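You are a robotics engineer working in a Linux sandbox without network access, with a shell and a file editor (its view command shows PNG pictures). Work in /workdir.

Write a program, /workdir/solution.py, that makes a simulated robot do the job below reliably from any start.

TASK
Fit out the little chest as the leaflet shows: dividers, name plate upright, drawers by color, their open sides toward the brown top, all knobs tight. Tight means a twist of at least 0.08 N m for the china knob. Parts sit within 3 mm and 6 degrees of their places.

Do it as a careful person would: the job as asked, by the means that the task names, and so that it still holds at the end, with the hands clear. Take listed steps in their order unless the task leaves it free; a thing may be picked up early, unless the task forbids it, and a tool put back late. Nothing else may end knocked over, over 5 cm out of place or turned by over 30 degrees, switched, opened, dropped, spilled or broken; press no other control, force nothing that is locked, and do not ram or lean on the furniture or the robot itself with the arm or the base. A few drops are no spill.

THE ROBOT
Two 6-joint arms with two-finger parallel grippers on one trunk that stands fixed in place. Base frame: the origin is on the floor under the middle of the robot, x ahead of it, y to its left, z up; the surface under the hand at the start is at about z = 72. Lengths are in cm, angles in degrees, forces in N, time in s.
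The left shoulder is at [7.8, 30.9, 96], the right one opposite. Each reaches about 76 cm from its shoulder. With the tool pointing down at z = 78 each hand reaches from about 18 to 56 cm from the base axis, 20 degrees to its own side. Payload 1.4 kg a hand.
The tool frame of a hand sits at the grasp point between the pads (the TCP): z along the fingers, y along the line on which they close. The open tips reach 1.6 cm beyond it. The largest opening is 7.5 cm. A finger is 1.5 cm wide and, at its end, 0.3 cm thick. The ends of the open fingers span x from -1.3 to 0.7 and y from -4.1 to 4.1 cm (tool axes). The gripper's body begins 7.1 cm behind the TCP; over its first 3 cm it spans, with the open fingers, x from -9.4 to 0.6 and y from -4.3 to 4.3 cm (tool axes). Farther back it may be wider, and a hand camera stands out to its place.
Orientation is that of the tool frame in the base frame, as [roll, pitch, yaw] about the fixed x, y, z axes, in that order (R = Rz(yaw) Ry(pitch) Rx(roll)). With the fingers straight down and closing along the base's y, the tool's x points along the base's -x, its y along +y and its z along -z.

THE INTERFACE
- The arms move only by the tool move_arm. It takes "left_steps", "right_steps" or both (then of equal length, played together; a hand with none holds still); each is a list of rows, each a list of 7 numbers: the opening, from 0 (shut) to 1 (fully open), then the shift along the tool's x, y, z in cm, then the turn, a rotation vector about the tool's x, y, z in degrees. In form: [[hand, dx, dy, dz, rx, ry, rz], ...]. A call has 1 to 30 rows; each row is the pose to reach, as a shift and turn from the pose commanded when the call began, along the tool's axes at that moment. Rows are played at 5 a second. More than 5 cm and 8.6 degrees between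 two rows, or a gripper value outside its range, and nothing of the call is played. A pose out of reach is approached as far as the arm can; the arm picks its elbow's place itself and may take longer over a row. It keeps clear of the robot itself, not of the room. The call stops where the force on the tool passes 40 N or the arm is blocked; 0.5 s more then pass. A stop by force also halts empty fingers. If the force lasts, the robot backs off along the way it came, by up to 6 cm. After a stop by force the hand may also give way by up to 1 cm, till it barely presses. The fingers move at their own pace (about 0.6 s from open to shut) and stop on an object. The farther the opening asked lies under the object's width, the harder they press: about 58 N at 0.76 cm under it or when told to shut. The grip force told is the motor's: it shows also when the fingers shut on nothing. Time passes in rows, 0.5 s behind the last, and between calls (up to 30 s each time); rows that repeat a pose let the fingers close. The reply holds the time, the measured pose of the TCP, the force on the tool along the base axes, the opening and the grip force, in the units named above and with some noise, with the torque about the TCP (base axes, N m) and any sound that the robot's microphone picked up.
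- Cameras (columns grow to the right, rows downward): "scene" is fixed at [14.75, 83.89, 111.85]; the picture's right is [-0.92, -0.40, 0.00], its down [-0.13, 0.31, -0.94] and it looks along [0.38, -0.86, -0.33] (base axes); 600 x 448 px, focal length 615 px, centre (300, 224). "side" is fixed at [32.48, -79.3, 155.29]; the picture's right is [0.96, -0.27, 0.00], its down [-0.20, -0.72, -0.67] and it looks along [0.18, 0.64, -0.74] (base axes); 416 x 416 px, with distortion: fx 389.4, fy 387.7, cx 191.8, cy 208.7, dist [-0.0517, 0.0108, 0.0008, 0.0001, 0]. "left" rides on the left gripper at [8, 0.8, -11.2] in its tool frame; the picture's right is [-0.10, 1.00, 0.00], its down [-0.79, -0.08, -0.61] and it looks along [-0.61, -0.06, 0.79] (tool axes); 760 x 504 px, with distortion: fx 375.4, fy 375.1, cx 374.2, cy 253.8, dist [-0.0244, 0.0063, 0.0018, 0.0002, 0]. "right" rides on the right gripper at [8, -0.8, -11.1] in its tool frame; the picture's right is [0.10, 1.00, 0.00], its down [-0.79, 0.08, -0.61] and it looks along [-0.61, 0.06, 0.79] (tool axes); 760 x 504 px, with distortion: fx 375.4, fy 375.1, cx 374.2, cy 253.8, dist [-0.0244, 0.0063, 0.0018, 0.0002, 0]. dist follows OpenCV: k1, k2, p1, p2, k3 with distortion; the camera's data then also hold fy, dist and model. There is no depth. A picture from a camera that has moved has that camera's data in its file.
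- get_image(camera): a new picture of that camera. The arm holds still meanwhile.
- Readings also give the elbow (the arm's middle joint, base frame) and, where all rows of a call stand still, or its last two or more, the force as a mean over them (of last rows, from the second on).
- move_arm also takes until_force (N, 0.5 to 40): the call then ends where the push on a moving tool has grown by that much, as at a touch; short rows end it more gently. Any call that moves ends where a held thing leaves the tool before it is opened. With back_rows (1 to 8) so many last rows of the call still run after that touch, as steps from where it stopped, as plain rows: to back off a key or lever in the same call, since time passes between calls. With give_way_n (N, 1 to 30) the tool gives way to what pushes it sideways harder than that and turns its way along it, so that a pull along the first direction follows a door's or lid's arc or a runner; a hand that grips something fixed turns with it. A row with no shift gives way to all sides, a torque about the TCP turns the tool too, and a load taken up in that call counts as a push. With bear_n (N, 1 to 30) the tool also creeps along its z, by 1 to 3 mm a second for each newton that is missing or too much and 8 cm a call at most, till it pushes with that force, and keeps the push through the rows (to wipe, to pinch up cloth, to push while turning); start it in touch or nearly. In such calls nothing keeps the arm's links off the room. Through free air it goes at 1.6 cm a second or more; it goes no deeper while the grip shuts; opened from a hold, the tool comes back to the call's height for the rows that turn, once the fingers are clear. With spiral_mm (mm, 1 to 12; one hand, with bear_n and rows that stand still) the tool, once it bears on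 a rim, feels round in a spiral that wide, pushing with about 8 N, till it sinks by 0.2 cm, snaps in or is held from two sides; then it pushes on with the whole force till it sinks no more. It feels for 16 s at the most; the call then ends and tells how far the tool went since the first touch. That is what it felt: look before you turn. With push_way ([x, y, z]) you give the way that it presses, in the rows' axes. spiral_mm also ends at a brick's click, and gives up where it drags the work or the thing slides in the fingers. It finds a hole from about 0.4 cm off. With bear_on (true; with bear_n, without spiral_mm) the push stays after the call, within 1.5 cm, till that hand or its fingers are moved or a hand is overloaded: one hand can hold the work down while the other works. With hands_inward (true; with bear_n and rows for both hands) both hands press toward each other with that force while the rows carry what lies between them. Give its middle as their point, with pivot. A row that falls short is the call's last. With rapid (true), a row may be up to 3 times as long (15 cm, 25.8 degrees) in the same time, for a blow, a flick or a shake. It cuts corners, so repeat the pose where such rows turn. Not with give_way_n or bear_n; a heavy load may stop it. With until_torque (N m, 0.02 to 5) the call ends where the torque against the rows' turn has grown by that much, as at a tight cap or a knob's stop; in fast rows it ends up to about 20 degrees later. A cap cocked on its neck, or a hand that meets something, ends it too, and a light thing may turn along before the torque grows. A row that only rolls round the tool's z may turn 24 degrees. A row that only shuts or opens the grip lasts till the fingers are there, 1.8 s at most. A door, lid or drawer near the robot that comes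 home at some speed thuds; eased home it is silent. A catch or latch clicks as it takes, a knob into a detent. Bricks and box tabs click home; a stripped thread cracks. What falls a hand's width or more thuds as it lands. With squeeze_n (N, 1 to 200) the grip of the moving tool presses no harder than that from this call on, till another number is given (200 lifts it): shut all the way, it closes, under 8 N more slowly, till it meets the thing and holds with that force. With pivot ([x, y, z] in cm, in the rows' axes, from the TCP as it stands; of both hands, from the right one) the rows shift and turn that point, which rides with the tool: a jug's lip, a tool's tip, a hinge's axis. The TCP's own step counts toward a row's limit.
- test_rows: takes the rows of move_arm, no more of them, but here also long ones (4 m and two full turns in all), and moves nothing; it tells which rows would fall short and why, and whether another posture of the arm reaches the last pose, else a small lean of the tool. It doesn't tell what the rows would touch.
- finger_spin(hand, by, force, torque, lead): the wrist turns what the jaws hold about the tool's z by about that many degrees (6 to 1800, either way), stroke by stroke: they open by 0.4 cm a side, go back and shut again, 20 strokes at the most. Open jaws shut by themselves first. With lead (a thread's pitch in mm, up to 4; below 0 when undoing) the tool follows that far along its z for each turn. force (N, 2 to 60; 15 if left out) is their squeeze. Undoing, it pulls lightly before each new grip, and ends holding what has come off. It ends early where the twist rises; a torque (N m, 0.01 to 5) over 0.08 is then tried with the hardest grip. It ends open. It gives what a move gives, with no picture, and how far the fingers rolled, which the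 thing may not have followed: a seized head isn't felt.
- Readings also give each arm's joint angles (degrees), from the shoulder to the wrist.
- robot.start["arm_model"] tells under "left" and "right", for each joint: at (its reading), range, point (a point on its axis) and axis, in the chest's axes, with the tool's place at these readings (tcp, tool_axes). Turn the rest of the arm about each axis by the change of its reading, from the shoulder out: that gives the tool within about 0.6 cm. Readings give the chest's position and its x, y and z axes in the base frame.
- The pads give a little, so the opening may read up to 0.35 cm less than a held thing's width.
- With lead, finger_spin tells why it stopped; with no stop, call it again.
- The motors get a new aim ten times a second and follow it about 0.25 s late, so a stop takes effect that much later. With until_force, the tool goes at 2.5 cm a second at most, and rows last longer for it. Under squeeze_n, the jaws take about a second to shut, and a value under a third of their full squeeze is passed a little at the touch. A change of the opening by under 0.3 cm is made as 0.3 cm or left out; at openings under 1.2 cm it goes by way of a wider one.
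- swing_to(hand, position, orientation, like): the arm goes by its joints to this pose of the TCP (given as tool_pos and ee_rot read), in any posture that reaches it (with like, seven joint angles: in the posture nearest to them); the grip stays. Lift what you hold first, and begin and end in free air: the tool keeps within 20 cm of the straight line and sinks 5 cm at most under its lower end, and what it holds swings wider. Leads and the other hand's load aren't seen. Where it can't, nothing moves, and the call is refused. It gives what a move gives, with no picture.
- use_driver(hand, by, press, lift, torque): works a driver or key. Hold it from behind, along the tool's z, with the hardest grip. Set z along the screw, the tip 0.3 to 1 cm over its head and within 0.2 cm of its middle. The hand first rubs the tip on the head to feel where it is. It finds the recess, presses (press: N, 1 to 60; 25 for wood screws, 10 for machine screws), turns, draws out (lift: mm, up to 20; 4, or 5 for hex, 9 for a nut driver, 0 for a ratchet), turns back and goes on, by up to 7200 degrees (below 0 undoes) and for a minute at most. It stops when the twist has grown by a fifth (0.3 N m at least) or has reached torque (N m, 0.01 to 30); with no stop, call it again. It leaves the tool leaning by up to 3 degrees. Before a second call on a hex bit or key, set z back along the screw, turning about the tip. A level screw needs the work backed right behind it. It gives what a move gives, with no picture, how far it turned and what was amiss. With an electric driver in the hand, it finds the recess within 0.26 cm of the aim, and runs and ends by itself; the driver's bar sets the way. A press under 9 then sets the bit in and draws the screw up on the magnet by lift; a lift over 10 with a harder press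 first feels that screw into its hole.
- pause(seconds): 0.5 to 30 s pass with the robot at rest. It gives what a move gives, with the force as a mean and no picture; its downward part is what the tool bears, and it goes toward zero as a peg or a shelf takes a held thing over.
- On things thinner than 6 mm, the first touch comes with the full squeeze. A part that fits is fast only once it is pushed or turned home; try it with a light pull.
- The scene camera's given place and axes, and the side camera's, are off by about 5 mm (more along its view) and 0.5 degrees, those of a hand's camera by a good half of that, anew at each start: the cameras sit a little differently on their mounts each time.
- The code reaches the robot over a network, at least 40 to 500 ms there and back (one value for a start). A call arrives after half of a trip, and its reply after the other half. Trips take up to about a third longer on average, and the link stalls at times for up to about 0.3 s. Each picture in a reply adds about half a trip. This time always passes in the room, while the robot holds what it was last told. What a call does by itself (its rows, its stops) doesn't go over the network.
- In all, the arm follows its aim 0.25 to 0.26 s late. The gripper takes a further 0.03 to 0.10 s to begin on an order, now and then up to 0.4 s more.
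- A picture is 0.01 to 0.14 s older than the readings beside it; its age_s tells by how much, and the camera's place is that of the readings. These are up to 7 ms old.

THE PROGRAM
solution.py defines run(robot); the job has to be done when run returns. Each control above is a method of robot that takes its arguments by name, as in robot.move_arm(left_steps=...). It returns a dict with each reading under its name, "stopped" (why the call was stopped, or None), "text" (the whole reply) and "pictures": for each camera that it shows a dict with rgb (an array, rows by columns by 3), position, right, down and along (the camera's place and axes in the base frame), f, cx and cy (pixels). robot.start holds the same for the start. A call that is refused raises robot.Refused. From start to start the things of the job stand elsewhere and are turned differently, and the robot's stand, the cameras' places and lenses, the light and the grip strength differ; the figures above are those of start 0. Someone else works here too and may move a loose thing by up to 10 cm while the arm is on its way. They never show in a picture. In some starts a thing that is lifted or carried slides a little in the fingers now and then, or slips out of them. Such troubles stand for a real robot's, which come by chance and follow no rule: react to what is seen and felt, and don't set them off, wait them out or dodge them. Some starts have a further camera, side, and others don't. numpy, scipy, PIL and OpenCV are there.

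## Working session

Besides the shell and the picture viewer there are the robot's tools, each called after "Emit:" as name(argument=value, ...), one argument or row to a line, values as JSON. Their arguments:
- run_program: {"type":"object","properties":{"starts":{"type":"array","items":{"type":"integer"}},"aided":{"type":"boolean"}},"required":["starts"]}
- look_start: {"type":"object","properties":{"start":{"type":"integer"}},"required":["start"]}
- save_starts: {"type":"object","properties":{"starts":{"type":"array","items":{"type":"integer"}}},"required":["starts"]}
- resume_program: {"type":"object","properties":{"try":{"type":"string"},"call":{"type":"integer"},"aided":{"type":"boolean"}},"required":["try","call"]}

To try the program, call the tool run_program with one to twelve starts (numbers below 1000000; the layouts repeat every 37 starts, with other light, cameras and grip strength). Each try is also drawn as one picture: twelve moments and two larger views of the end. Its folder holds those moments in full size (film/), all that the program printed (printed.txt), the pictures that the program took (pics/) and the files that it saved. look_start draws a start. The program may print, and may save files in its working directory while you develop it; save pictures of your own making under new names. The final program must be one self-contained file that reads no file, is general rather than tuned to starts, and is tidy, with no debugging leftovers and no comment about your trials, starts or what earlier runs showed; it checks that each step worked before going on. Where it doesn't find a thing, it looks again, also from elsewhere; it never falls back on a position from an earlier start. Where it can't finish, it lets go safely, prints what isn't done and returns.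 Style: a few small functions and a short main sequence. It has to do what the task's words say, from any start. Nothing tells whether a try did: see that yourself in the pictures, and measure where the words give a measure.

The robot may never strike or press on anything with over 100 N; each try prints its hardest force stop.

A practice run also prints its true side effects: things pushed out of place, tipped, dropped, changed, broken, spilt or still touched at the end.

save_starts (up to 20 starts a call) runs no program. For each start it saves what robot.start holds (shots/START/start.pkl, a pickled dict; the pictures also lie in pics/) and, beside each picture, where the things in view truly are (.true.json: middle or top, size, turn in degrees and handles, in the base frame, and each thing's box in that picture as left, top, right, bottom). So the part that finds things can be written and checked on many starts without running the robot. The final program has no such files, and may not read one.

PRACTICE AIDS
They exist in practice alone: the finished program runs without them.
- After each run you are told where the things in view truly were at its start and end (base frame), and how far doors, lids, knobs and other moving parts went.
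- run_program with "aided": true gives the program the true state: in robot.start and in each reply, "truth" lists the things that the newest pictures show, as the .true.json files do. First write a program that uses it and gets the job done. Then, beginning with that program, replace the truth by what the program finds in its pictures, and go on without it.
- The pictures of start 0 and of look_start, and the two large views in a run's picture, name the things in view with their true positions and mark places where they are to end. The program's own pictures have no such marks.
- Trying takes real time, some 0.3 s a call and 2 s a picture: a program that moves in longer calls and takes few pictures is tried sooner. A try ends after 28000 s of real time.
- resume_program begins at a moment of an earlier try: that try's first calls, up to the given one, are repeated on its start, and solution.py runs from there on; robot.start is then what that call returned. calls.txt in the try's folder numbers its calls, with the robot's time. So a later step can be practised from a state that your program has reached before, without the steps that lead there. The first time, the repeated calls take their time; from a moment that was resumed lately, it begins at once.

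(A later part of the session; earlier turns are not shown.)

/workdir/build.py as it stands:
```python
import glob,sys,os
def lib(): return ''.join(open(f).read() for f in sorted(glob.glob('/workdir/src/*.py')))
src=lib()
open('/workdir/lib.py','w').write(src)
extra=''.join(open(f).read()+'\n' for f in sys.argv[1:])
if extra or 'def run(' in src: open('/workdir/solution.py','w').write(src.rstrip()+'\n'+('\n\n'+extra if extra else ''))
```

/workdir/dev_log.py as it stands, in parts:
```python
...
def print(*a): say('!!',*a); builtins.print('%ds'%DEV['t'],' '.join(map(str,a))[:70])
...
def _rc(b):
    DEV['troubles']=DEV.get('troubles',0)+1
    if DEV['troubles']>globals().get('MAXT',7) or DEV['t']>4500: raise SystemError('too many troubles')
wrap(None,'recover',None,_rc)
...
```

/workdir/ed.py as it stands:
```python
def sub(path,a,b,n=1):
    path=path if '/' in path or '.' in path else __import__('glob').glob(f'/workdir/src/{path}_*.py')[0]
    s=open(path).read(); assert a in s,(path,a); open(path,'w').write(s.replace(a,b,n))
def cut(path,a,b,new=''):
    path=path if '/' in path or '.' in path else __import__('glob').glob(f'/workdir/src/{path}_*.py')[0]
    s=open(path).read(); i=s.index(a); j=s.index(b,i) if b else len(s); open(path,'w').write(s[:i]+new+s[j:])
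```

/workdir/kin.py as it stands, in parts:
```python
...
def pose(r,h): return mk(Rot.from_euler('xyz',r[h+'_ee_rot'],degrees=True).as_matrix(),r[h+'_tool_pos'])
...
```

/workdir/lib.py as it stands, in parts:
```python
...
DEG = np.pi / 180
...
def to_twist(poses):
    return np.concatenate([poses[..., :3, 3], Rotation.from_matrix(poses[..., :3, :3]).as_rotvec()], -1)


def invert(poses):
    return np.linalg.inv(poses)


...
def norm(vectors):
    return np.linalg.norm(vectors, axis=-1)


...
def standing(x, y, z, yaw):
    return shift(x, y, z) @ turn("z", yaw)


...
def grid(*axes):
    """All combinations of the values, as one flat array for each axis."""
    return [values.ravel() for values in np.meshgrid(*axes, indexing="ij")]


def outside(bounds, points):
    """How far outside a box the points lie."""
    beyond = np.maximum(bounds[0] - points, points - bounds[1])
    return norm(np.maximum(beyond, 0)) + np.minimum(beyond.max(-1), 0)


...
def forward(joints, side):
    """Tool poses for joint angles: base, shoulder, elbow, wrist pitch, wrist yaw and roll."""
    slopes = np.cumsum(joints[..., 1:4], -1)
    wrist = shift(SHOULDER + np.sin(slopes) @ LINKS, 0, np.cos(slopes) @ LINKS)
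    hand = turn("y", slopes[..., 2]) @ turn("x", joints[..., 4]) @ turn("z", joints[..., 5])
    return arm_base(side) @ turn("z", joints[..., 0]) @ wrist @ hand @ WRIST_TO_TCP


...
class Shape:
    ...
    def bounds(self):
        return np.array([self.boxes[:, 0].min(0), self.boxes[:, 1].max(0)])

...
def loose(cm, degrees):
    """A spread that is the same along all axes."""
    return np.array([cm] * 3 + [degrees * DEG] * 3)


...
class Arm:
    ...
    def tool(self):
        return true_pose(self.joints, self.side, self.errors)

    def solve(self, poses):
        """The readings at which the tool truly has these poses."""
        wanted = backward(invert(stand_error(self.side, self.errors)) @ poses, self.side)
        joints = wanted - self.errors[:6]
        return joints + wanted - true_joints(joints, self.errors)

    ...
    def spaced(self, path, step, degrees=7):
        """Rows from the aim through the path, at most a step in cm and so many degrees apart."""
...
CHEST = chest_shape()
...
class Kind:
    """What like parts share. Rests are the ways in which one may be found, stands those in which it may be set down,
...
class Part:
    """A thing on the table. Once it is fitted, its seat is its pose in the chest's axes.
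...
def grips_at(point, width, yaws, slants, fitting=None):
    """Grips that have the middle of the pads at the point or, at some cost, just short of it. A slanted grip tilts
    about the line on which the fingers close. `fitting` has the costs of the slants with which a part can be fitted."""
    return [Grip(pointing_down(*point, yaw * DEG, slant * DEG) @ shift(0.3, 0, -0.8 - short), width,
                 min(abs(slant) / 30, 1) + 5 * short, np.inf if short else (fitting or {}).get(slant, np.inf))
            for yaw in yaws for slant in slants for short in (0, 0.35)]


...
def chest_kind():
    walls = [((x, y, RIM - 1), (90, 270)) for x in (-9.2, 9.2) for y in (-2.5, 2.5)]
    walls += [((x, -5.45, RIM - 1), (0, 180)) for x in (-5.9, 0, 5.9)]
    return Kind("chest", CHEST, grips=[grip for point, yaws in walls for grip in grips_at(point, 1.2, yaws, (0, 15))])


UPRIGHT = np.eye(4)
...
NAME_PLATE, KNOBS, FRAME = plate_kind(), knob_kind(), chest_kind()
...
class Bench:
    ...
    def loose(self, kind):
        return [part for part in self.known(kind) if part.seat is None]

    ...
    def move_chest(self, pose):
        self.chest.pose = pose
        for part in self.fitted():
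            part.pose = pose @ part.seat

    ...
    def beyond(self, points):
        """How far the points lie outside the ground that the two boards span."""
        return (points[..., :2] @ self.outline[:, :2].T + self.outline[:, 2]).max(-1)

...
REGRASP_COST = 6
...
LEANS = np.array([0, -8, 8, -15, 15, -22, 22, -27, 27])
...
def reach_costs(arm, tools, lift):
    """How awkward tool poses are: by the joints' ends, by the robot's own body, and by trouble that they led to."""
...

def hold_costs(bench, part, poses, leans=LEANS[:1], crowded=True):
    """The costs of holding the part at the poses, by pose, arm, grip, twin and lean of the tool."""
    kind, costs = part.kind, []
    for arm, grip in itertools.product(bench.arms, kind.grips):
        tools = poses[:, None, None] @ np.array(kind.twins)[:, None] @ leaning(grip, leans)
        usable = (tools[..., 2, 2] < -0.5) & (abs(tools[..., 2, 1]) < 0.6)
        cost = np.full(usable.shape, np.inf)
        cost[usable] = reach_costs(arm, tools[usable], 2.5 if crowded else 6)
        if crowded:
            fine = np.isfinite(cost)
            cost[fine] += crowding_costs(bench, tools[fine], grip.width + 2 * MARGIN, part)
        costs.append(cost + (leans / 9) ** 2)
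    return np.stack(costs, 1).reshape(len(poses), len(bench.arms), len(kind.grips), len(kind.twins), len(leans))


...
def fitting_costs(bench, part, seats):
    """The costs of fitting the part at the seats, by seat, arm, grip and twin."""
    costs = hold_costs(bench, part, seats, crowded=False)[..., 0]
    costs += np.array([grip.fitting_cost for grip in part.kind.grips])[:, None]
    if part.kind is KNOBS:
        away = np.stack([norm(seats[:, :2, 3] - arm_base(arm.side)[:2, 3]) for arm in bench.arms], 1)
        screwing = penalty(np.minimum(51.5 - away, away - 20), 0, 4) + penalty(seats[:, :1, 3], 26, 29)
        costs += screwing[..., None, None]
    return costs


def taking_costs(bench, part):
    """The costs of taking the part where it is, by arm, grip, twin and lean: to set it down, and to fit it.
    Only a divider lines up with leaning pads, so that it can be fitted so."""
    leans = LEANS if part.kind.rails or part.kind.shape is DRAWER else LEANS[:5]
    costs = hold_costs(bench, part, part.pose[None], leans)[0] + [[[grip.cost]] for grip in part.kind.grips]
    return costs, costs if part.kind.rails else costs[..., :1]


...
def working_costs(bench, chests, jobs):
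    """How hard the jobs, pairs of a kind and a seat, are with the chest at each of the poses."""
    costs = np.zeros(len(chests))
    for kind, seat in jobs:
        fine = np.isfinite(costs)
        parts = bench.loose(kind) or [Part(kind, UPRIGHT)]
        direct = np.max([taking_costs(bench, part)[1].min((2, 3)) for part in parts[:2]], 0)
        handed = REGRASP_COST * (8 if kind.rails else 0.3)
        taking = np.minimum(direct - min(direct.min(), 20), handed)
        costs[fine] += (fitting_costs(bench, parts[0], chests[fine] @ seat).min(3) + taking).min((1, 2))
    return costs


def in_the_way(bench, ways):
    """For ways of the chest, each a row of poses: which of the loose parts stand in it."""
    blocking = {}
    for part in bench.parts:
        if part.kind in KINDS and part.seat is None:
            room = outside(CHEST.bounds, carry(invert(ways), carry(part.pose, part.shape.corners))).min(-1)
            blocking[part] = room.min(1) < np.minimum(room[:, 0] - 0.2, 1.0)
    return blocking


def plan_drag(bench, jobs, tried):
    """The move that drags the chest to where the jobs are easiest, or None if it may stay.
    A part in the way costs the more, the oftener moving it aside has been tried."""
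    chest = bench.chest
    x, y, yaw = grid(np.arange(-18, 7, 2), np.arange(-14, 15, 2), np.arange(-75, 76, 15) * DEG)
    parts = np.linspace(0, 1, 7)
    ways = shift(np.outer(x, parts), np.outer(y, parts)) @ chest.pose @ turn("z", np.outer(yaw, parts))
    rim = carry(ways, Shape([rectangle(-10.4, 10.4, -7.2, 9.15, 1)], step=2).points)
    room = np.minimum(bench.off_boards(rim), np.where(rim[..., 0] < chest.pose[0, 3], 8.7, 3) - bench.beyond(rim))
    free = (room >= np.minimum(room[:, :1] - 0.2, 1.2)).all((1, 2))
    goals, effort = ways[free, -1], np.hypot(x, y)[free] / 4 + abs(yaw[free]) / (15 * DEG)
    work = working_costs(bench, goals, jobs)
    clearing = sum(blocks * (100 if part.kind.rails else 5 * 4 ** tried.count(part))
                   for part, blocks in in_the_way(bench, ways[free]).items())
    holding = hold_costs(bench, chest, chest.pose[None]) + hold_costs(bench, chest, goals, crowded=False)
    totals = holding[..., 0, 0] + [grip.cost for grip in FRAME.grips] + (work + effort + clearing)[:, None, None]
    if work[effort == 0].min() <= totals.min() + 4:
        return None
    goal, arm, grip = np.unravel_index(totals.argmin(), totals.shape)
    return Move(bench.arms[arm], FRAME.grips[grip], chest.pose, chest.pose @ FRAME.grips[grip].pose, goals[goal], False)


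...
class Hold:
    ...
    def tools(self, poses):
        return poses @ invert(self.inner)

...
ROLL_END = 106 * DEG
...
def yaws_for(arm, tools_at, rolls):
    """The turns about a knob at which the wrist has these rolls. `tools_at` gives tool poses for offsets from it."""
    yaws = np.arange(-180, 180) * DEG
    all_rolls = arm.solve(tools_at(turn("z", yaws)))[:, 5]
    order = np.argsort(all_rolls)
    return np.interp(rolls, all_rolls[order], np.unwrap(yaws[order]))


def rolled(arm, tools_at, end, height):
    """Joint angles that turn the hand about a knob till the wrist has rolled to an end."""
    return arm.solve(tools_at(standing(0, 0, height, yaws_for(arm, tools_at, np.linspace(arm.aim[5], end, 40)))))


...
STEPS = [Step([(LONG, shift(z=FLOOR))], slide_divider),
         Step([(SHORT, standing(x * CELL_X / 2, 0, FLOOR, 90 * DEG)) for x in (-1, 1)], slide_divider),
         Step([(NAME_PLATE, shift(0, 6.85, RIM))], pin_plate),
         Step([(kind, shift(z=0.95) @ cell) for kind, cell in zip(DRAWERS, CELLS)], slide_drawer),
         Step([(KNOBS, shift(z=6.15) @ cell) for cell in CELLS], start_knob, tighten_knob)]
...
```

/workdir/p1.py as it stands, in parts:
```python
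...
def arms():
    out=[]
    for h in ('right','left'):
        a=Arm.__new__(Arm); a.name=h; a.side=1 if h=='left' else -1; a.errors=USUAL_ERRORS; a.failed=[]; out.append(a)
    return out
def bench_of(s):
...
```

```bash
cd /workdir && python - <<'E'
from ed import *
sub('10','''    beyond = np.maximum(bounds[0] - points, points - bounds[1])
    return norm(np.maximum(beyond, 0)) + np.minimum(beyond.max(-1), 0)''','''    beyond = np.array([np.maximum(low - along, along - high) for low, high, along in zip(*bounds, np.moveaxis(points, -1, 0))])
    return np.sqrt(np.square(np.maximum(beyond, 0)).sum(0)) + np.minimum(beyond.max(0), 0)''')
cut('70','    costs = np.zeros(len(chests))','def in_the_way','''    costs = np.zeros(len(chests))
    for kind, same_jobs in itertools.groupby(jobs, lambda job: job[0]):
        parts = bench.loose(kind) or [Part(kind, UPRIGHT)]
        direct = np.max([taking_costs(bench, part)[1].min((2, 3)) for part in parts[:2]], 0)
        taking = np.minimum(direct - min(direct.min(), 20), REGRASP_COST * (8 if kind.rails else 0.3))
        for _, seat in same_jobs:
            fine = np.isfinite(costs)
            costs[fine] += (fitting_costs(bench, parts[0], chests[fine] @ seat).min(3) + taking).min((1, 2))
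    return costs


''')
sub('70','''    chest = bench.chest
    x, y, yaw = grid(np.arange(-18''','''    chest = bench.chest
    staying = working_costs(bench, chest.pose[None], jobs)[0]
    if staying < 10:
        return None
    x, y, yaw = grid(np.arange(-18''')
sub('70','if work[effort == 0].min() <= totals.min() + 4:','if staying <= totals.min() + 4:')
sub('70','''def hold_costs(bench, part, poses, leans=LEANS[:1], crowded=True):
    """The costs of holding the part at the poses, by pose, arm, grip, twin and lean of the tool."""''','''def hold_costs(bench, part, poses, leans=LEANS[:1], fitting=False):
    """The costs of holding the part at the poses, by pose, arm, grip, twin and lean of the tool.
    Where it is being fitted, few grips will do but nothing is in their way."""''')
sub('70','''        usable = (tools[..., 2, 2] < -0.5) & (abs(tools[..., 2, 1]) < 0.6)
        cost = np.full(usable.shape, np.inf)
        cost[usable] = reach_costs(arm, tools[usable], 2.5 if crowded else 6)
        if crowded:''','''        usable = (tools[..., 2, 2] < -0.5) & (abs(tools[..., 2, 1]) < 0.6)
        cost = np.full(usable.shape, np.inf)
        if fitting and grip.fitting_cost < np.inf:
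            cost[usable] = reach_costs(arm, tools[usable], 6) + grip.fitting_cost
        if not fitting and usable.any():
            cost[usable] = reach_costs(arm, tools[usable], 2.5)''')
sub('70','''    costs = hold_costs(bench, part, seats, crowded=False)[..., 0]
    costs += np.array([grip.fitting_cost for grip in part.kind.grips])[:, None]
''','''    costs = hold_costs(bench, part, seats, fitting=True)[..., 0]
''')
sub('70','hold_costs(bench, chest, goals, crowded=False)','hold_costs(bench, chest, goals, fitting=True)')
sub('45','''    return Kind("chest", CHEST, grips=[grip for point, yaws in walls for grip in grips_at(point, 1.2, yaws, (0, 15))])''','''    grips = [grip for point, yaws in walls for grip in grips_at(point, 1.2, yaws, (0, 15), {0: 0, 15: 0})]
    return Kind("chest", CHEST, grips=grips)''')
E
python build.py dev_log.py; (OMP_NUM_THREADS=1 python p1c.py "[49,43]" >/tmp/a 2>&1 & OMP_NUM_THREADS=1 python p1c.py "[63,57]" >/tmp/b 2>&1; wait; cat /tmp/a /tmp/b); cat > t_new.py <<'E'
from p1 import *
b=bench_of(66); a=b.arms[0]; seat=STEPS[4].jobs[0][1]; b.move_chest(standing(38,0,72,0)); k=Part(KNOBS,b.chest.pose@seat,seat)
t=lambda o:k.pose@o@KNOBS.grips[0].pose
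y=yaws_for(a,t,-ROLL_END); a.aim=a.solve(t(standing(0,0,.15,y))); a.opening=0; print(y/DEG,a.aim/DEG)
P=a.spaced(rolled(a,t,ROLL_END,-.4),2.0,7.5); F=forward(np.vstack([a.aim,P]),-1); m=to_twist(invert(F[:-1])@F[1:]); print(len(P),norm(m[:,3:]).max()/DEG,P[-1]/DEG)
a.aim=P[-1]; P=a.spaced(rolled(a,t,-ROLL_END,2.6),1.2,18); print(len(P),forward(P,-1)[:,2,3],P[:,5]/DEG)
print(t(standing(0, 0, np.interp(np.arange(12), [0, 6], [2.4, 0.15]), y)).shape)
E
python t_new.py
```

```text
49 DRAG L [34.7  8.7] y44 w4 lon:R sho:R sho:R nam:R red:L yel:L/s110>R/s43>R gre:L pin:L tea:L gre:L/s43>L kno:R/s11 kno:R/s138/l-8>R/s90>R/s42>L/s11 kno:L/s11 kno:R/s11 kno:L/s11 kno:R/s11>L/s11 34s
43 DRAG R/s15 [46.5  4.8] y83 w26 lon:R/s11/l22 sho:R/s11 sho:R/s22 nam:R>R/s11 red:L/s11 yel:L/s45>L gre:L pin:L/s45>L/s22 tea:L/s11 gre:L kno:R/s11 kno:L/s11/l-8>L/s11 kno:R/s30>L/s42>L/s11 kno:R/s11 kno:R/s30>L/s42>L/s11 kno:R/s11>L/s42>L/s11 38s
63 DRAG R [35.5  4.4] y-9 w15 lon:R sho:R sho:R nam:R/s15/l8>L red:L yel:L gre:L pin:L tea:L gre:L kno:L/s11 kno:L/s11 kno:R/s30>L/s11 kno:R/s11 kno:R/s11 kno:L/s33/l-8>L/s11 37s
57 DRAG L [43.3  4.2] y-84 w22 lon:R/l22 sho:R/s11 sho:R/s11 nam:R/s15>L/s25>L/s11 red:L yel:L/s45>L gre:L/s11 pin:L/s45>L tea:L gre:L kno:L/s30>L/s11 kno:L/s42>L/s11 kno:R/s30>R/s11 kno:R/s11>L/s42>L/s11 kno:R/s11 kno:R/s11 36s
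-201.83108772699572 [  52.5   40.    75.4   67.   -11.4 -106. ]
29 7.427459311505271 [ 50.7  40.5  75.8  66.    9.8 106. ]
15 [81.5 82.6 83.3 83.3 83.4 83.4 83.4 83.4 83.4 83.4 83.4 83.4 83.3 83.3 83.3] [ 106.   106.    99.4   81.9   64.5   47.3   30.4   13.7   -3.   -19.7  -36.5  -53.6  -70.9  -88.4 -106.1]
(12, 4, 4)
```

```bash
cd /workdir && sed -i "s/DEV\['t'\]>4500/DEV['t']>4800/" dev_log.py && python build.py dev_log.py
```

```text
(no output)
```

Emit:
run_program(
  starts=[5,33,0,1,12,20,6,14],
  aided=true,
)

```text
start 5: the program ran to its end; ended at 2715 s after 1188 calls; force stops 0; side effects: none; picture: runs/032_start5/film.png
truly, at the start (base frame, cm): little chest frame middle [42.9, 5.0, 74.9], turned -7.0 degrees; long divider middle [52.7, -21.5, 75.1], turned -90.0 degrees; short divider middle [43.0, -25.0, 75.1], turned 0.0 degrees; short divider middle [43.0, -30.3, 75.1], turned 0.0 degrees; name plate middle [32.0, -27.5, 73.4], turned -90.0 degrees; red mini drawer middle [41.5, 33.5, 76.0], turned -90.0 degrees; yellow mini drawer middle [51.4, 47.5, 76.0], turned 151.0 degrees; green mini drawer middle [36.0, 53.5, 75.1], turned 0.0 degrees; pink mini drawer middle [52.5, 35.7, 76.0], turned -95.0 degrees; teal mini drawer middle [41.5, 43.5, 76.0], turned 90.0 degrees; grey mini drawer middle [28.6, 35.2, 76.0], turned 31.0 degrees; china knob middle [41.8, -7.9, 73.2], turned 157.0 degrees; china knob middle [46.8, -21.5, 74.1], turned 28.0 degrees; china knob middle [41.4, -15.4, 74.1], turned 49.0 degrees; china knob middle [39.1, -22.1, 74.1], turned 93.0 degrees; china knob middle [25.7, 0.4, 73.2], turned -27.0 degrees
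truly, at the end (base frame, cm): little chest frame middle [38.5, 2.5, 74.9], turned 7.0 degrees; long divider middle [38.6, 1.8, 74.8], turned -173.0 degrees; short divider middle [35.6, 1.4, 74.8], turned 97.0 degrees; short divider middle [41.5, 2.1, 74.8], turned 97.0 degrees; name plate middle [37.8, 8.6, 77.6], turned 6.0 degrees; red mini drawer middle [32.5, 3.6, 76.0], turned 7.0 degrees; yellow mini drawer middle [38.3, 4.3, 76.0], turned 7.0 degrees; green mini drawer middle [44.2, 5.0, 76.0], turned 7.0 degrees; pink mini drawer middle [33.0, -1.4, 76.0], turned 8.0 degrees; teal mini drawer middle [38.9, -0.7, 76.0], turned 8.0 degrees; grey mini drawer middle [44.7, -0.1, 76.0], turned 8.0 degrees; china knob middle [32.5, 3.6, 79.4], turned -62.0 degrees; china knob middle [38.8, -0.7, 79.4], turned 116.0 degrees; china knob middle [44.1, 4.9, 79.4], turned 180.0 degrees; china knob middle [33.0, -1.4, 79.4], turned 145.0 degrees; china knob middle [38.3, 4.3, 79.4], turned 44.0 degrees
732s teal drawer: it isn't where it was
811s teal drawer: it isn't where it was
2715s The chest is fitted out.
2715s END real 3605s pics 291 open 0

start 33: the program ran to its end; ended at 2466 s after 1119 calls; force stops 0; side effects: none; picture: runs/032_start33/film.png
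truly, at the start (base frame, cm): little chest frame middle [47.8, 5.7, 74.9], turned 158.0 degrees; long divider middle [57.7, -26.5, 75.1], turned -90.0 degrees; short divider middle [48.0, -30.0, 75.1], turned 0.0 degrees; short divider middle [48.0, -35.3, 75.1], turned 0.0 degrees; name plate middle [45.3, -45.1, 72.5], turned 78.0 degrees; red mini drawer middle [45.0, 28.1, 76.0], turned -84.0 degrees; yellow mini drawer middle [55.9, 37.1, 76.0], turned -27.0 degrees; green mini drawer middle [30.6, 36.0, 76.0], turned -17.0 degrees; pink mini drawer middle [57.2, 26.0, 76.0], turned 1.0 degrees; teal mini drawer middle [44.2, 35.4, 76.0], turned -163.0 degrees; grey mini drawer middle [32.8, 25.2, 76.0], turned -116.0 degrees; china knob middle [48.8, -20.2, 74.1], turned -166.0 degrees; china knob middle [50.5, -25.5, 74.1], turned 92.0 degrees; china knob middle [51.3, -10.6, 73.2], turned 50.0 degrees; china knob middle [46.6, -27.2, 74.1], turned -178.0 degrees; china knob middle [33.3, -15.6, 74.1], turned 108.0 degrees
truly, at the end (base frame, cm): little chest frame middle [36.3, 4.6, 74.9], turned 160.0 degrees; long divider middle [36.5, 5.2, 74.8], turned 160.0 degrees; short divider middle [39.3, 4.2, 74.8], turned 69.0 degrees; short divider middle [33.8, 6.3, 74.8], turned 70.0 degrees; name plate middle [34.2, -1.2, 77.6], turned 160.0 degrees; red mini drawer middle [41.2, 0.9, 76.0], turned 160.0 degrees; yellow mini drawer middle [35.7, 2.9, 76.0], turned 160.0 degrees; green mini drawer middle [30.2, 4.9, 76.0], turned 160.0 degrees; pink mini drawer middle [43.0, 5.6, 76.0], turned 161.0 degrees; teal mini drawer middle [37.5, 7.6, 76.0], turned 161.0 degrees; grey mini drawer middle [31.9, 9.6, 76.0], turned 162.0 degrees; china knob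 middle [43.0, 5.6, 79.4], turned -15.0 degrees; china knob middle [37.4, 7.6, 79.4], turned -171.0 degrees; china knob middle [30.2, 4.9, 79.4], turned -148.0 degrees; china knob middle [31.9, 9.6, 79.4], turned 67.0 degrees; china knob middle [35.7, 2.9, 79.4], turned -99.0 degrees
2465s The chest is fitted out.
2465s END real 3398s pics 273 open 0

start 0: the program ran to its end; ended at 3071 s after 1454 calls; force stops 0; side effects: none; picture: runs/032_start0/film.png
truly, at the start (base frame, cm): little chest frame middle [52.5, -4.6, 74.9], turned 28.0 degrees; long divider middle [62.7, -36.5, 75.1], turned -90.0 degrees; short divider middle [53.0, -40.0, 75.1], turned 0.0 degrees; short divider middle [53.0, -45.3, 75.1], turned 0.0 degrees; name plate middle [51.8, -52.8, 72.5], turned 156.0 degrees; red mini drawer middle [47.7, 18.7, 76.0], turned -32.0 degrees; yellow mini drawer middle [64.5, 25.9, 76.0], turned -84.0 degrees; green mini drawer middle [41.9, 38.4, 75.6], turned -151.0 degrees; pink mini drawer middle [63.6, 17.0, 76.0], turned -122.0 degrees; teal mini drawer middle [53.7, 28.5, 76.0], turned 85.0 degrees; grey mini drawer middle [34.1, 23.5, 75.1], turned -169.0 degrees; china knob middle [54.6, -23.1, 73.2], turned -81.0 degrees; china knob middle [56.5, -33.8, 74.1], turned 0.0 degrees; china knob middle [50.0, -24.7, 73.2], turned 148.0 degrees; china knob middle [49.5, -33.8, 74.1], turned 0.0 degrees; china knob middle [44.8, -25.6, 74.1], turned 166.0 degrees
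truly, at the end (base frame, cm): little chest frame middle [42.7, -10.8, 74.9], turned 13.0 degrees; long divider middle [42.8, -11.5, 74.8], turned 13.0 degrees; short divider middle [39.9, -12.2, 74.8], turned 103.0 degrees; short divider middle [45.7, -10.9, 74.8], turned 103.0 degrees; name plate middle [41.3, -4.9, 77.6], turned 13.0 degrees; red mini drawer middle [36.5, -10.4, 76.0], turned 13.0 degrees; yellow mini drawer middle [42.3, -9.1, 76.0], turned 13.0 degrees; green mini drawer middle [48.0, -7.8, 76.0], turned 13.0 degrees; pink mini drawer middle [37.6, -15.3, 76.0], turned 14.0 degrees; teal mini drawer middle [43.3, -14.0, 76.0], turned 14.0 degrees; grey mini drawer middle [49.1, -12.8, 76.0], turned 14.0 degrees; china knob middle [48.0, -7.8, 79.4], turned 52.0 degrees; china knob middle [43.3, -14.0, 79.4], turned 129.0 degrees; china knob middle [42.3, -9.1, 79.4], turned 5.0 degrees; china knob middle [37.6, -15.3, 79.4], turned 130.0 degrees; china knob middle [36.6, -10.4, 79.4], turned 84.0 degrees
480s short divider: it doesn't enter the grooves
3071s The chest is fitted out.
3071s END real 3945s pics 363 open 0

start 1: the program ran to its end; ended at 3405 s after 1575 calls; force stops 0; side effects: none; picture: runs/032_start1/film.png
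truly, at the start (base frame, cm): little chest frame middle [38.6, 11.4, 74.9], turned -90.0 degrees; long divider middle [52.5, -22.3, 75.1], turned -87.0 degrees; short divider middle [43.0, -26.2, 75.1], turned 3.0 degrees; short divider middle [43.2, -31.5, 75.1], turned 3.0 degrees; name plate middle [25.6, -30.1, 73.0], turned 47.0 degrees; red mini drawer middle [40.1, 33.7, 76.0], turned -87.0 degrees; yellow mini drawer middle [48.9, 51.9, 75.7], turned -134.0 degrees; green mini drawer middle [26.2, 40.8, 76.0], turned -125.0 degrees; pink mini drawer middle [48.3, 30.5, 76.0], turned -120.0 degrees; teal mini drawer middle [40.5, 43.6, 76.0], turned 98.0 degrees; grey mini drawer middle [32.3, 31.5, 76.0], turned -2.0 degrees; china knob middle [45.3, -7.8, 73.2], turned -99.0 degrees; china knob middle [46.2, -19.9, 74.1], turned 3.0 degrees; china knob middle [45.8, -4.6, 73.2], turned -169.0 degrees; china knob middle [37.0, -23.5, 74.1], turned 109.0 degrees; china knob middle [35.3, -4.1, 73.2], turned 3.0 degrees
truly, at the end (base frame, cm): little chest frame middle [38.4, 11.3, 74.9], turned -90.0 degrees; long divider middle [37.7, 11.3, 74.8], turned -90.0 degrees; short divider middle [37.6, 14.3, 74.8], turned 0.0 degrees; short divider middle [37.6, 8.3, 74.8], turned 0.0 degrees; name plate middle [44.5, 11.3, 77.6], turned -90.0 degrees; red mini drawer middle [40.2, 17.2, 76.0], turned -90.0 degrees; yellow mini drawer middle [40.2, 11.3, 76.0], turned -90.0 degrees; green mini drawer middle [40.2, 5.4, 76.0], turned -90.0 degrees; pink mini drawer middle [35.1, 17.2, 76.0], turned -89.0 degrees; teal mini drawer middle [35.1, 11.3, 76.0], turned -88.0 degrees; grey mini drawer middle [35.1, 5.3, 76.0], turned -89.0 degrees; china knob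 middle [40.1, 5.4, 79.4], turned -79.0 degrees; china knob middle [35.1, 17.2, 79.4], turned 90.0 degrees; china knob middle [40.1, 11.3, 79.4], turned -4.0 degrees; china knob middle [35.2, 11.3, 79.4], turned 172.0 degrees; china knob middle [40.1, 17.1, 79.4], turned 94.0 degrees
725s teal drawer: it isn't where it was
2021s knob: it doesn't go in
2164s knob: it doesn't go in
2654s knob: it doesn't go in
2798s knob: it doesn't go in
3405s The chest is fitted out.
3405s END real 4489s pics 407 open 0

start 12: the program ran to its end; ended at 3463 s after 1603 calls; force stops 0; side effects: none; picture: runs/032_start12/film.png
truly, at the start (base frame, cm): little chest frame middle [36.2, 15.3, 74.9], turned 29.0 degrees; long divider middle [47.7, -16.5, 75.1], turned -90.0 degrees; short divider middle [38.0, -20.0, 75.1], turned 0.0 degrees; short divider middle [38.0, -25.3, 75.1], turned 0.0 degrees; name plate middle [31.3, -34.1, 72.5], turned -29.0 degrees; red mini drawer middle [35.3, 38.0, 76.0], turned -97.0 degrees; yellow mini drawer middle [48.7, 59.0, 74.4], turned 171.0 degrees; green mini drawer middle [26.3, 57.8, 75.6], turned 66.0 degrees; pink mini drawer middle [46.6, 34.4, 76.0], turned -170.0 degrees; teal mini drawer middle [36.6, 47.9, 76.0], turned 83.0 degrees; grey mini drawer middle [20.4, 44.9, 75.7], turned 123.0 degrees; china knob middle [40.2, -1.3, 73.2], turned -31.0 degrees; china knob middle [41.5, -13.8, 74.1], turned 0.0 degrees; china knob middle [31.3, -9.6, 74.1], turned 176.0 degrees; china knob middle [34.5, -13.8, 74.1], turned 0.0 degrees; china knob middle [20.8, -2.5, 73.2], turned 66.0 degrees
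truly, at the end (base frame, cm): little chest frame middle [34.4, 9.7, 74.9], turned 44.0 degrees; long divider middle [34.9, 9.1, 74.8], turned -136.0 degrees; short divider middle [32.7, 7.1, 74.8], turned 134.0 degrees; short divider middle [37.1, 11.2, 74.8], turned -46.0 degrees; name plate middle [30.2, 14.1, 77.6], turned 44.0 degrees; red mini drawer middle [28.9, 6.9, 76.0], turned 44.0 degrees; yellow mini drawer middle [33.2, 11.0, 76.0], turned 45.0 degrees; green mini drawer middle [37.4, 15.1, 76.0], turned 44.0 degrees; pink mini drawer middle [32.4, 3.2, 76.0], turned 44.0 degrees; teal mini drawer middle [36.7, 7.4, 76.0], turned 44.0 degrees; grey mini drawer middle [40.9, 11.4, 76.0], turned 44.0 degrees; china knob middle [28.9, 6.9, 79.4], turned 177.0 degrees; china knob middle [32.4, 3.2, 79.4], turned 161.0 degrees; china knob middle [33.2, 11.0, 79.4], turned -25.0 degrees; china knob middle [37.4, 15.0, 79.4], turned 146.0 degrees; china knob middle [40.9, 11.4, 79.4], turned 94.0 degrees
675s yellow drawer: stopped in row 13 (left hand): the arm was blocked; the
1415s knob: no hand can take it there
1440s knob: no hand can take it there
1481s knob: the fingers didn't close on it
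1508s knob: no hand can take it there
2157s knob: it doesn't go in
3171s knob: it doesn't go in
3462s The chest is fitted out.
3462s END real 4376s pics 400 open 0

start 20: the program ran to its end; ended at 3685 s after 1664 calls; force stops 0; side effects: none; picture: runs/032_start20/film.png
truly, at the start (base frame, cm): little chest frame middle [51.7, 3.0, 74.9], turned -24.0 degrees; long divider middle [67.7, -26.5, 75.1], turned -90.0 degrees; short divider middle [58.0, -30.0, 75.1], turned 0.0 degrees; short divider middle [58.0, -35.3, 75.1], turned 0.0 degrees; name plate middle [42.0, -30.7, 73.3], turned -49.0 degrees; red mini drawer middle [57.5, 29.6, 76.0], turned -85.0 degrees; yellow mini drawer middle [67.4, 39.6, 76.0], turned -80.0 degrees; green mini drawer middle [42.7, 38.0, 76.0], turned 167.0 degrees; pink mini drawer middle [69.5, 26.5, 76.0], turned -116.0 degrees; teal mini drawer middle [57.7, 38.8, 76.0], turned -20.0 degrees; grey mini drawer middle [44.7, 22.7, 76.0], turned 170.0 degrees; china knob middle [61.5, -18.3, 74.1], turned 0.0 degrees; china knob middle [59.2, -24.2, 74.1], turned 44.0 degrees; china knob middle [49.0, -17.6, 74.1], turned -88.0 degrees; china knob middle [52.8, -22.6, 74.1], turned -24.0 degrees; china knob middle [39.1, -16.1, 73.2], turned 114.0 degrees
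truly, at the end (base frame, cm): little chest frame middle [43.1, 4.1, 74.9], turned -85.0 degrees; long divider middle [42.4, 4.0, 74.8], turned -85.0 degrees; short divider middle [42.1, 6.9, 74.8], turned 5.0 degrees; short divider middle [42.6, 1.1, 74.8], turned 5.0 degrees; name plate middle [49.1, 4.6, 77.6], turned -84.0 degrees; red mini drawer middle [44.3, 10.1, 76.0], turned -85.0 degrees; yellow mini drawer middle [44.9, 4.2, 76.0], turned -85.0 degrees; green mini drawer middle [45.4, -1.6, 76.0], turned -85.0 degrees; pink mini drawer middle [39.3, 9.6, 76.0], turned -83.0 degrees; teal mini drawer middle [39.8, 3.8, 76.0], turned -85.0 degrees; grey mini drawer middle [40.3, -2.1, 76.0], turned -84.0 degrees; china knob middle [39.8, 3.8, 79.4], turned 123.0 degrees; china knob middle [45.3, -1.5, 79.4], turned -172.0 degrees; china knob middle [44.8, 4.2, 79.4], turned -59.0 degrees; china knob middle [39.3, 9.6, 79.4], turned 49.0 degrees; china knob middle [44.3, 10.0, 79.4], turned 151.0 degrees
1908s knob: it doesn't go in
2152s knob: it doesn't go in
3343s knob: it doesn't go in
3685s The chest is fitted out.
3685s END real 4716s pics 429 open 0

start 6: the program ran to its end; ended at 3288 s after 1466 calls; force stops 0; side effects: none; picture: runs/032_start6/film.png
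truly, at the start (base frame, cm): little chest frame middle [53.6, 4.9, 74.9], turned 84.0 degrees; long divider middle [67.7, -27.4, 75.1], turned -92.0 degrees; short divider middle [57.9, -30.6, 75.1], turned -2.0 degrees; short divider middle [57.8, -35.9, 75.1], turned -2.0 degrees; name plate middle [48.9, -38.3, 73.3], turned 97.0 degrees; red mini drawer middle [57.8, 29.8, 76.0], turned -95.0 degrees; yellow mini drawer middle [69.2, 39.3, 76.0], turned -137.0 degrees; green mini drawer middle [46.4, 36.6, 76.0], turned 170.0 degrees; pink mini drawer middle [66.0, 21.8, 75.8], turned -102.0 degrees; teal mini drawer middle [54.9, 38.6, 76.0], turned 75.0 degrees; grey mini drawer middle [39.1, 20.7, 75.1], turned 69.0 degrees; china knob middle [61.0, -9.3, 73.2], turned 103.0 degrees; china knob middle [61.3, -21.8, 74.1], turned 107.0 degrees; china knob middle [55.1, -9.2, 73.2], turned -80.0 degrees; china knob middle [51.3, -26.7, 74.1], turned -109.0 degrees; china knob middle [38.9, -13.3, 73.2], turned -32.0 degrees
truly, at the end (base frame, cm): little chest frame middle [45.8, 4.6, 74.9], turned 83.0 degrees; long divider middle [46.5, 4.5, 74.8], turned -97.0 degrees; short divider middle [46.1, 1.5, 74.8], turned -7.0 degrees; short divider middle [46.9, 7.4, 74.8], turned -7.0 degrees; name plate middle [39.7, 5.3, 77.6], turned 83.0 degrees; red mini drawer middle [43.3, -1.0, 76.0], turned 83.0 degrees; yellow mini drawer middle [44.0, 4.8, 76.0], turned 83.0 degrees; green mini drawer middle [44.7, 10.6, 76.0], turned 83.0 degrees; pink mini drawer middle [48.2, -1.7, 76.0], turned 83.0 degrees; teal mini drawer middle [49.0, 4.1, 76.0], turned 84.0 degrees; grey mini drawer middle [49.8, 10.0, 76.0], turned 85.0 degrees; china knob middle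 [44.8, 10.6, 79.4], turned -150.0 degrees; china knob middle [48.9, 4.1, 79.4], turned 107.0 degrees; china knob middle [43.3, -1.0, 79.4], turned 25.0 degrees; china knob middle [49.8, 10.0, 79.4], turned 142.0 degrees; china knob middle [44.0, 4.8, 79.4], turned 41.0 degrees
982s teal drawer: it doesn't go in
3288s The chest is fitted out.
3288s END real 4145s pics 366 open 0

start 14: the program ran to its end; ended at 2729 s after 1370 calls; force stops 2, the hardest at 40 N; side effects: cc knob3 is still touched; picture: runs/032_start14/film.png
truly, at the start (base frame, cm): little chest frame middle [47.9, 15.0, 74.9], turned -18.0 degrees; long divider middle [58.2, -17.8, 75.1], turned -91.0 degrees; short divider middle [48.5, -21.2, 75.1], turned -1.0 degrees; short divider middle [48.4, -26.5, 75.1], turned -1.0 degrees; name plate middle [41.9, -35.6, 72.5], turned -104.0 degrees; red mini drawer middle [46.5, 38.5, 76.0], turned -90.0 degrees; yellow mini drawer middle [53.3, 51.5, 76.0], turned -85.0 degrees; green mini drawer middle [39.8, 58.1, 75.1], turned 159.0 degrees; pink mini drawer middle [57.6, 27.3, 74.4], turned 17.0 degrees; teal mini drawer middle [46.5, 48.5, 76.0], turned 90.0 degrees; grey mini drawer middle [36.4, 42.1, 76.0], turned 9.0 degrees; china knob middle [50.5, -3.0, 73.2], turned -2.0 degrees; china knob middle [51.2, -12.3, 74.1], turned -140.0 degrees; china knob middle [42.6, -2.6, 73.2], turned -144.0 degrees; china knob middle [45.6, -13.4, 74.1], turned -154.0 degrees; china knob middle [37.6, -2.7, 73.2], turned 104.0 degrees
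truly, at the end (base frame, cm): little chest frame middle [37.9, 8.2, 74.9], turned 0.0 degrees; long divider middle [38.0, 7.4, 74.8], turned 180.0 degrees; short divider middle [35.0, 7.5, 74.8], turned 90.0 degrees; short divider middle [40.9, 7.4, 74.8], turned 90.0 degrees; name plate middle [37.9, 14.3, 77.6], turned 0.0 degrees; red mini drawer middle [32.1, 9.9, 76.0], turned 0.0 degrees; yellow mini drawer middle [37.9, 10.0, 76.0], turned 0.0 degrees; green mini drawer middle [43.8, 10.0, 76.0], turned 0.0 degrees; pink mini drawer middle [32.1, 4.9, 76.0], turned 0.0 degrees; teal mini drawer middle [38.0, 4.9, 76.0], turned 0.0 degrees; grey mini drawer middle [43.9, 4.8, 76.0], turned 0.0 degrees; china knob middle [43.8, 9.9, 79.4], turned -167.0 degrees; china knob middle [50.7, -12.4, 74.1], turned -141.0 degrees; china knob middle [37.9, 9.9, 79.4], turned 24.0 degrees; china knob middle [38.0, 4.8, 81.9], turned -91.0 degrees; china knob middle [39.1, -24.9, 74.1], turned -24.0 degrees
772s yellow drawer: it can't be made out
1218s knob: stopped in row 10 (right hand): the force on the tool passed its
1999s knob: it doesn't go in
2145s knob: it doesn't go in
2295s knob: it doesn't go in
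2439s knob: it doesn't go in
2583s knob: it doesn't go in
2728s knob: it doesn't go in
2728s SystemError('too many troubles')
2728s END real 3557s pics 380 open 4
```

```bash
cd /workdir && ls && wc -l src/* && ls runs | tail -20 && free -m
```

```text
an1.py
an2.py
b1.py
b1s.py
b1t.py
b2.py
b3.py
b4.py
b5.py
b6.py
b7.py
b8.py
build.py
bun.py
bundle.py
c1.py
c10.py
c11.py
c12.py
c13.py
c2.py
c3.py
c4.py
c5.py
c6.py
c7.py
c8.py
c9.py
cov.py
dev_base.py
dev_data.py
dev_log.py
dev_skill.py
dev_skill2.py
dl.py
e1.py
e10.py
e11.py
e2.py
e3.py
e4.py
e5.py
e6.py
e7.py
e8.py
e9.py
ed.py
fr3.pkl
g_div.py
g_drawer.py
g_knob.py
g_pins.py
g_plate.py
geo_fing.py
geo_fing2.py
geo_frame.py
k1.py
k2.py
k3.py
k4.py
k5.py
kin.py
lib.py
mkstate.py
mont.py
o1.py
o10.py
o11.py
o12.py
o2.py
o3.py
o4.py
o5.py
o6.py
o7.py
o8.py
o9.py
p1.py
p1b.py
p1c.py
p2.py
p3.py
pics
runs
shots
show.py
sight.pkl
solution.py
src
src_bak1
src_bak2
start0
state.py
t1.py
t_chest.py
t_knob.py
t_new.py
truth.py
v
vis0.py
zoom.py
   26 src/00_head.py
  142 src/10_geometry.py
  271 src/20_vision.py
  153 src/30_arm.py
  134 src/40_shapes.py
  116 src/45_parts.py
  134 src/50_calibrate.py
   60 src/55_bench.py
  168 src/60_find.py
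  189 src/70_plan.py
  163 src/75_look.py
  215 src/80_handle.py
  193 src/85_fit.py
   81 src/90_main.py
 2045 total
029_start66
029_start69
029_start72
030_start5
031_start10
031_start11
031_start13
031_start2
031_start26
031_start33
031_start5
031_start7
032_start0
032_start1
032_start12
032_start14
032_start20
032_start33
032_start5
032_start6
               total        used        free      shared  buff/cache   available
Mem:            3984         270        3785          13         106        3714
Swap:              0           0           0
```

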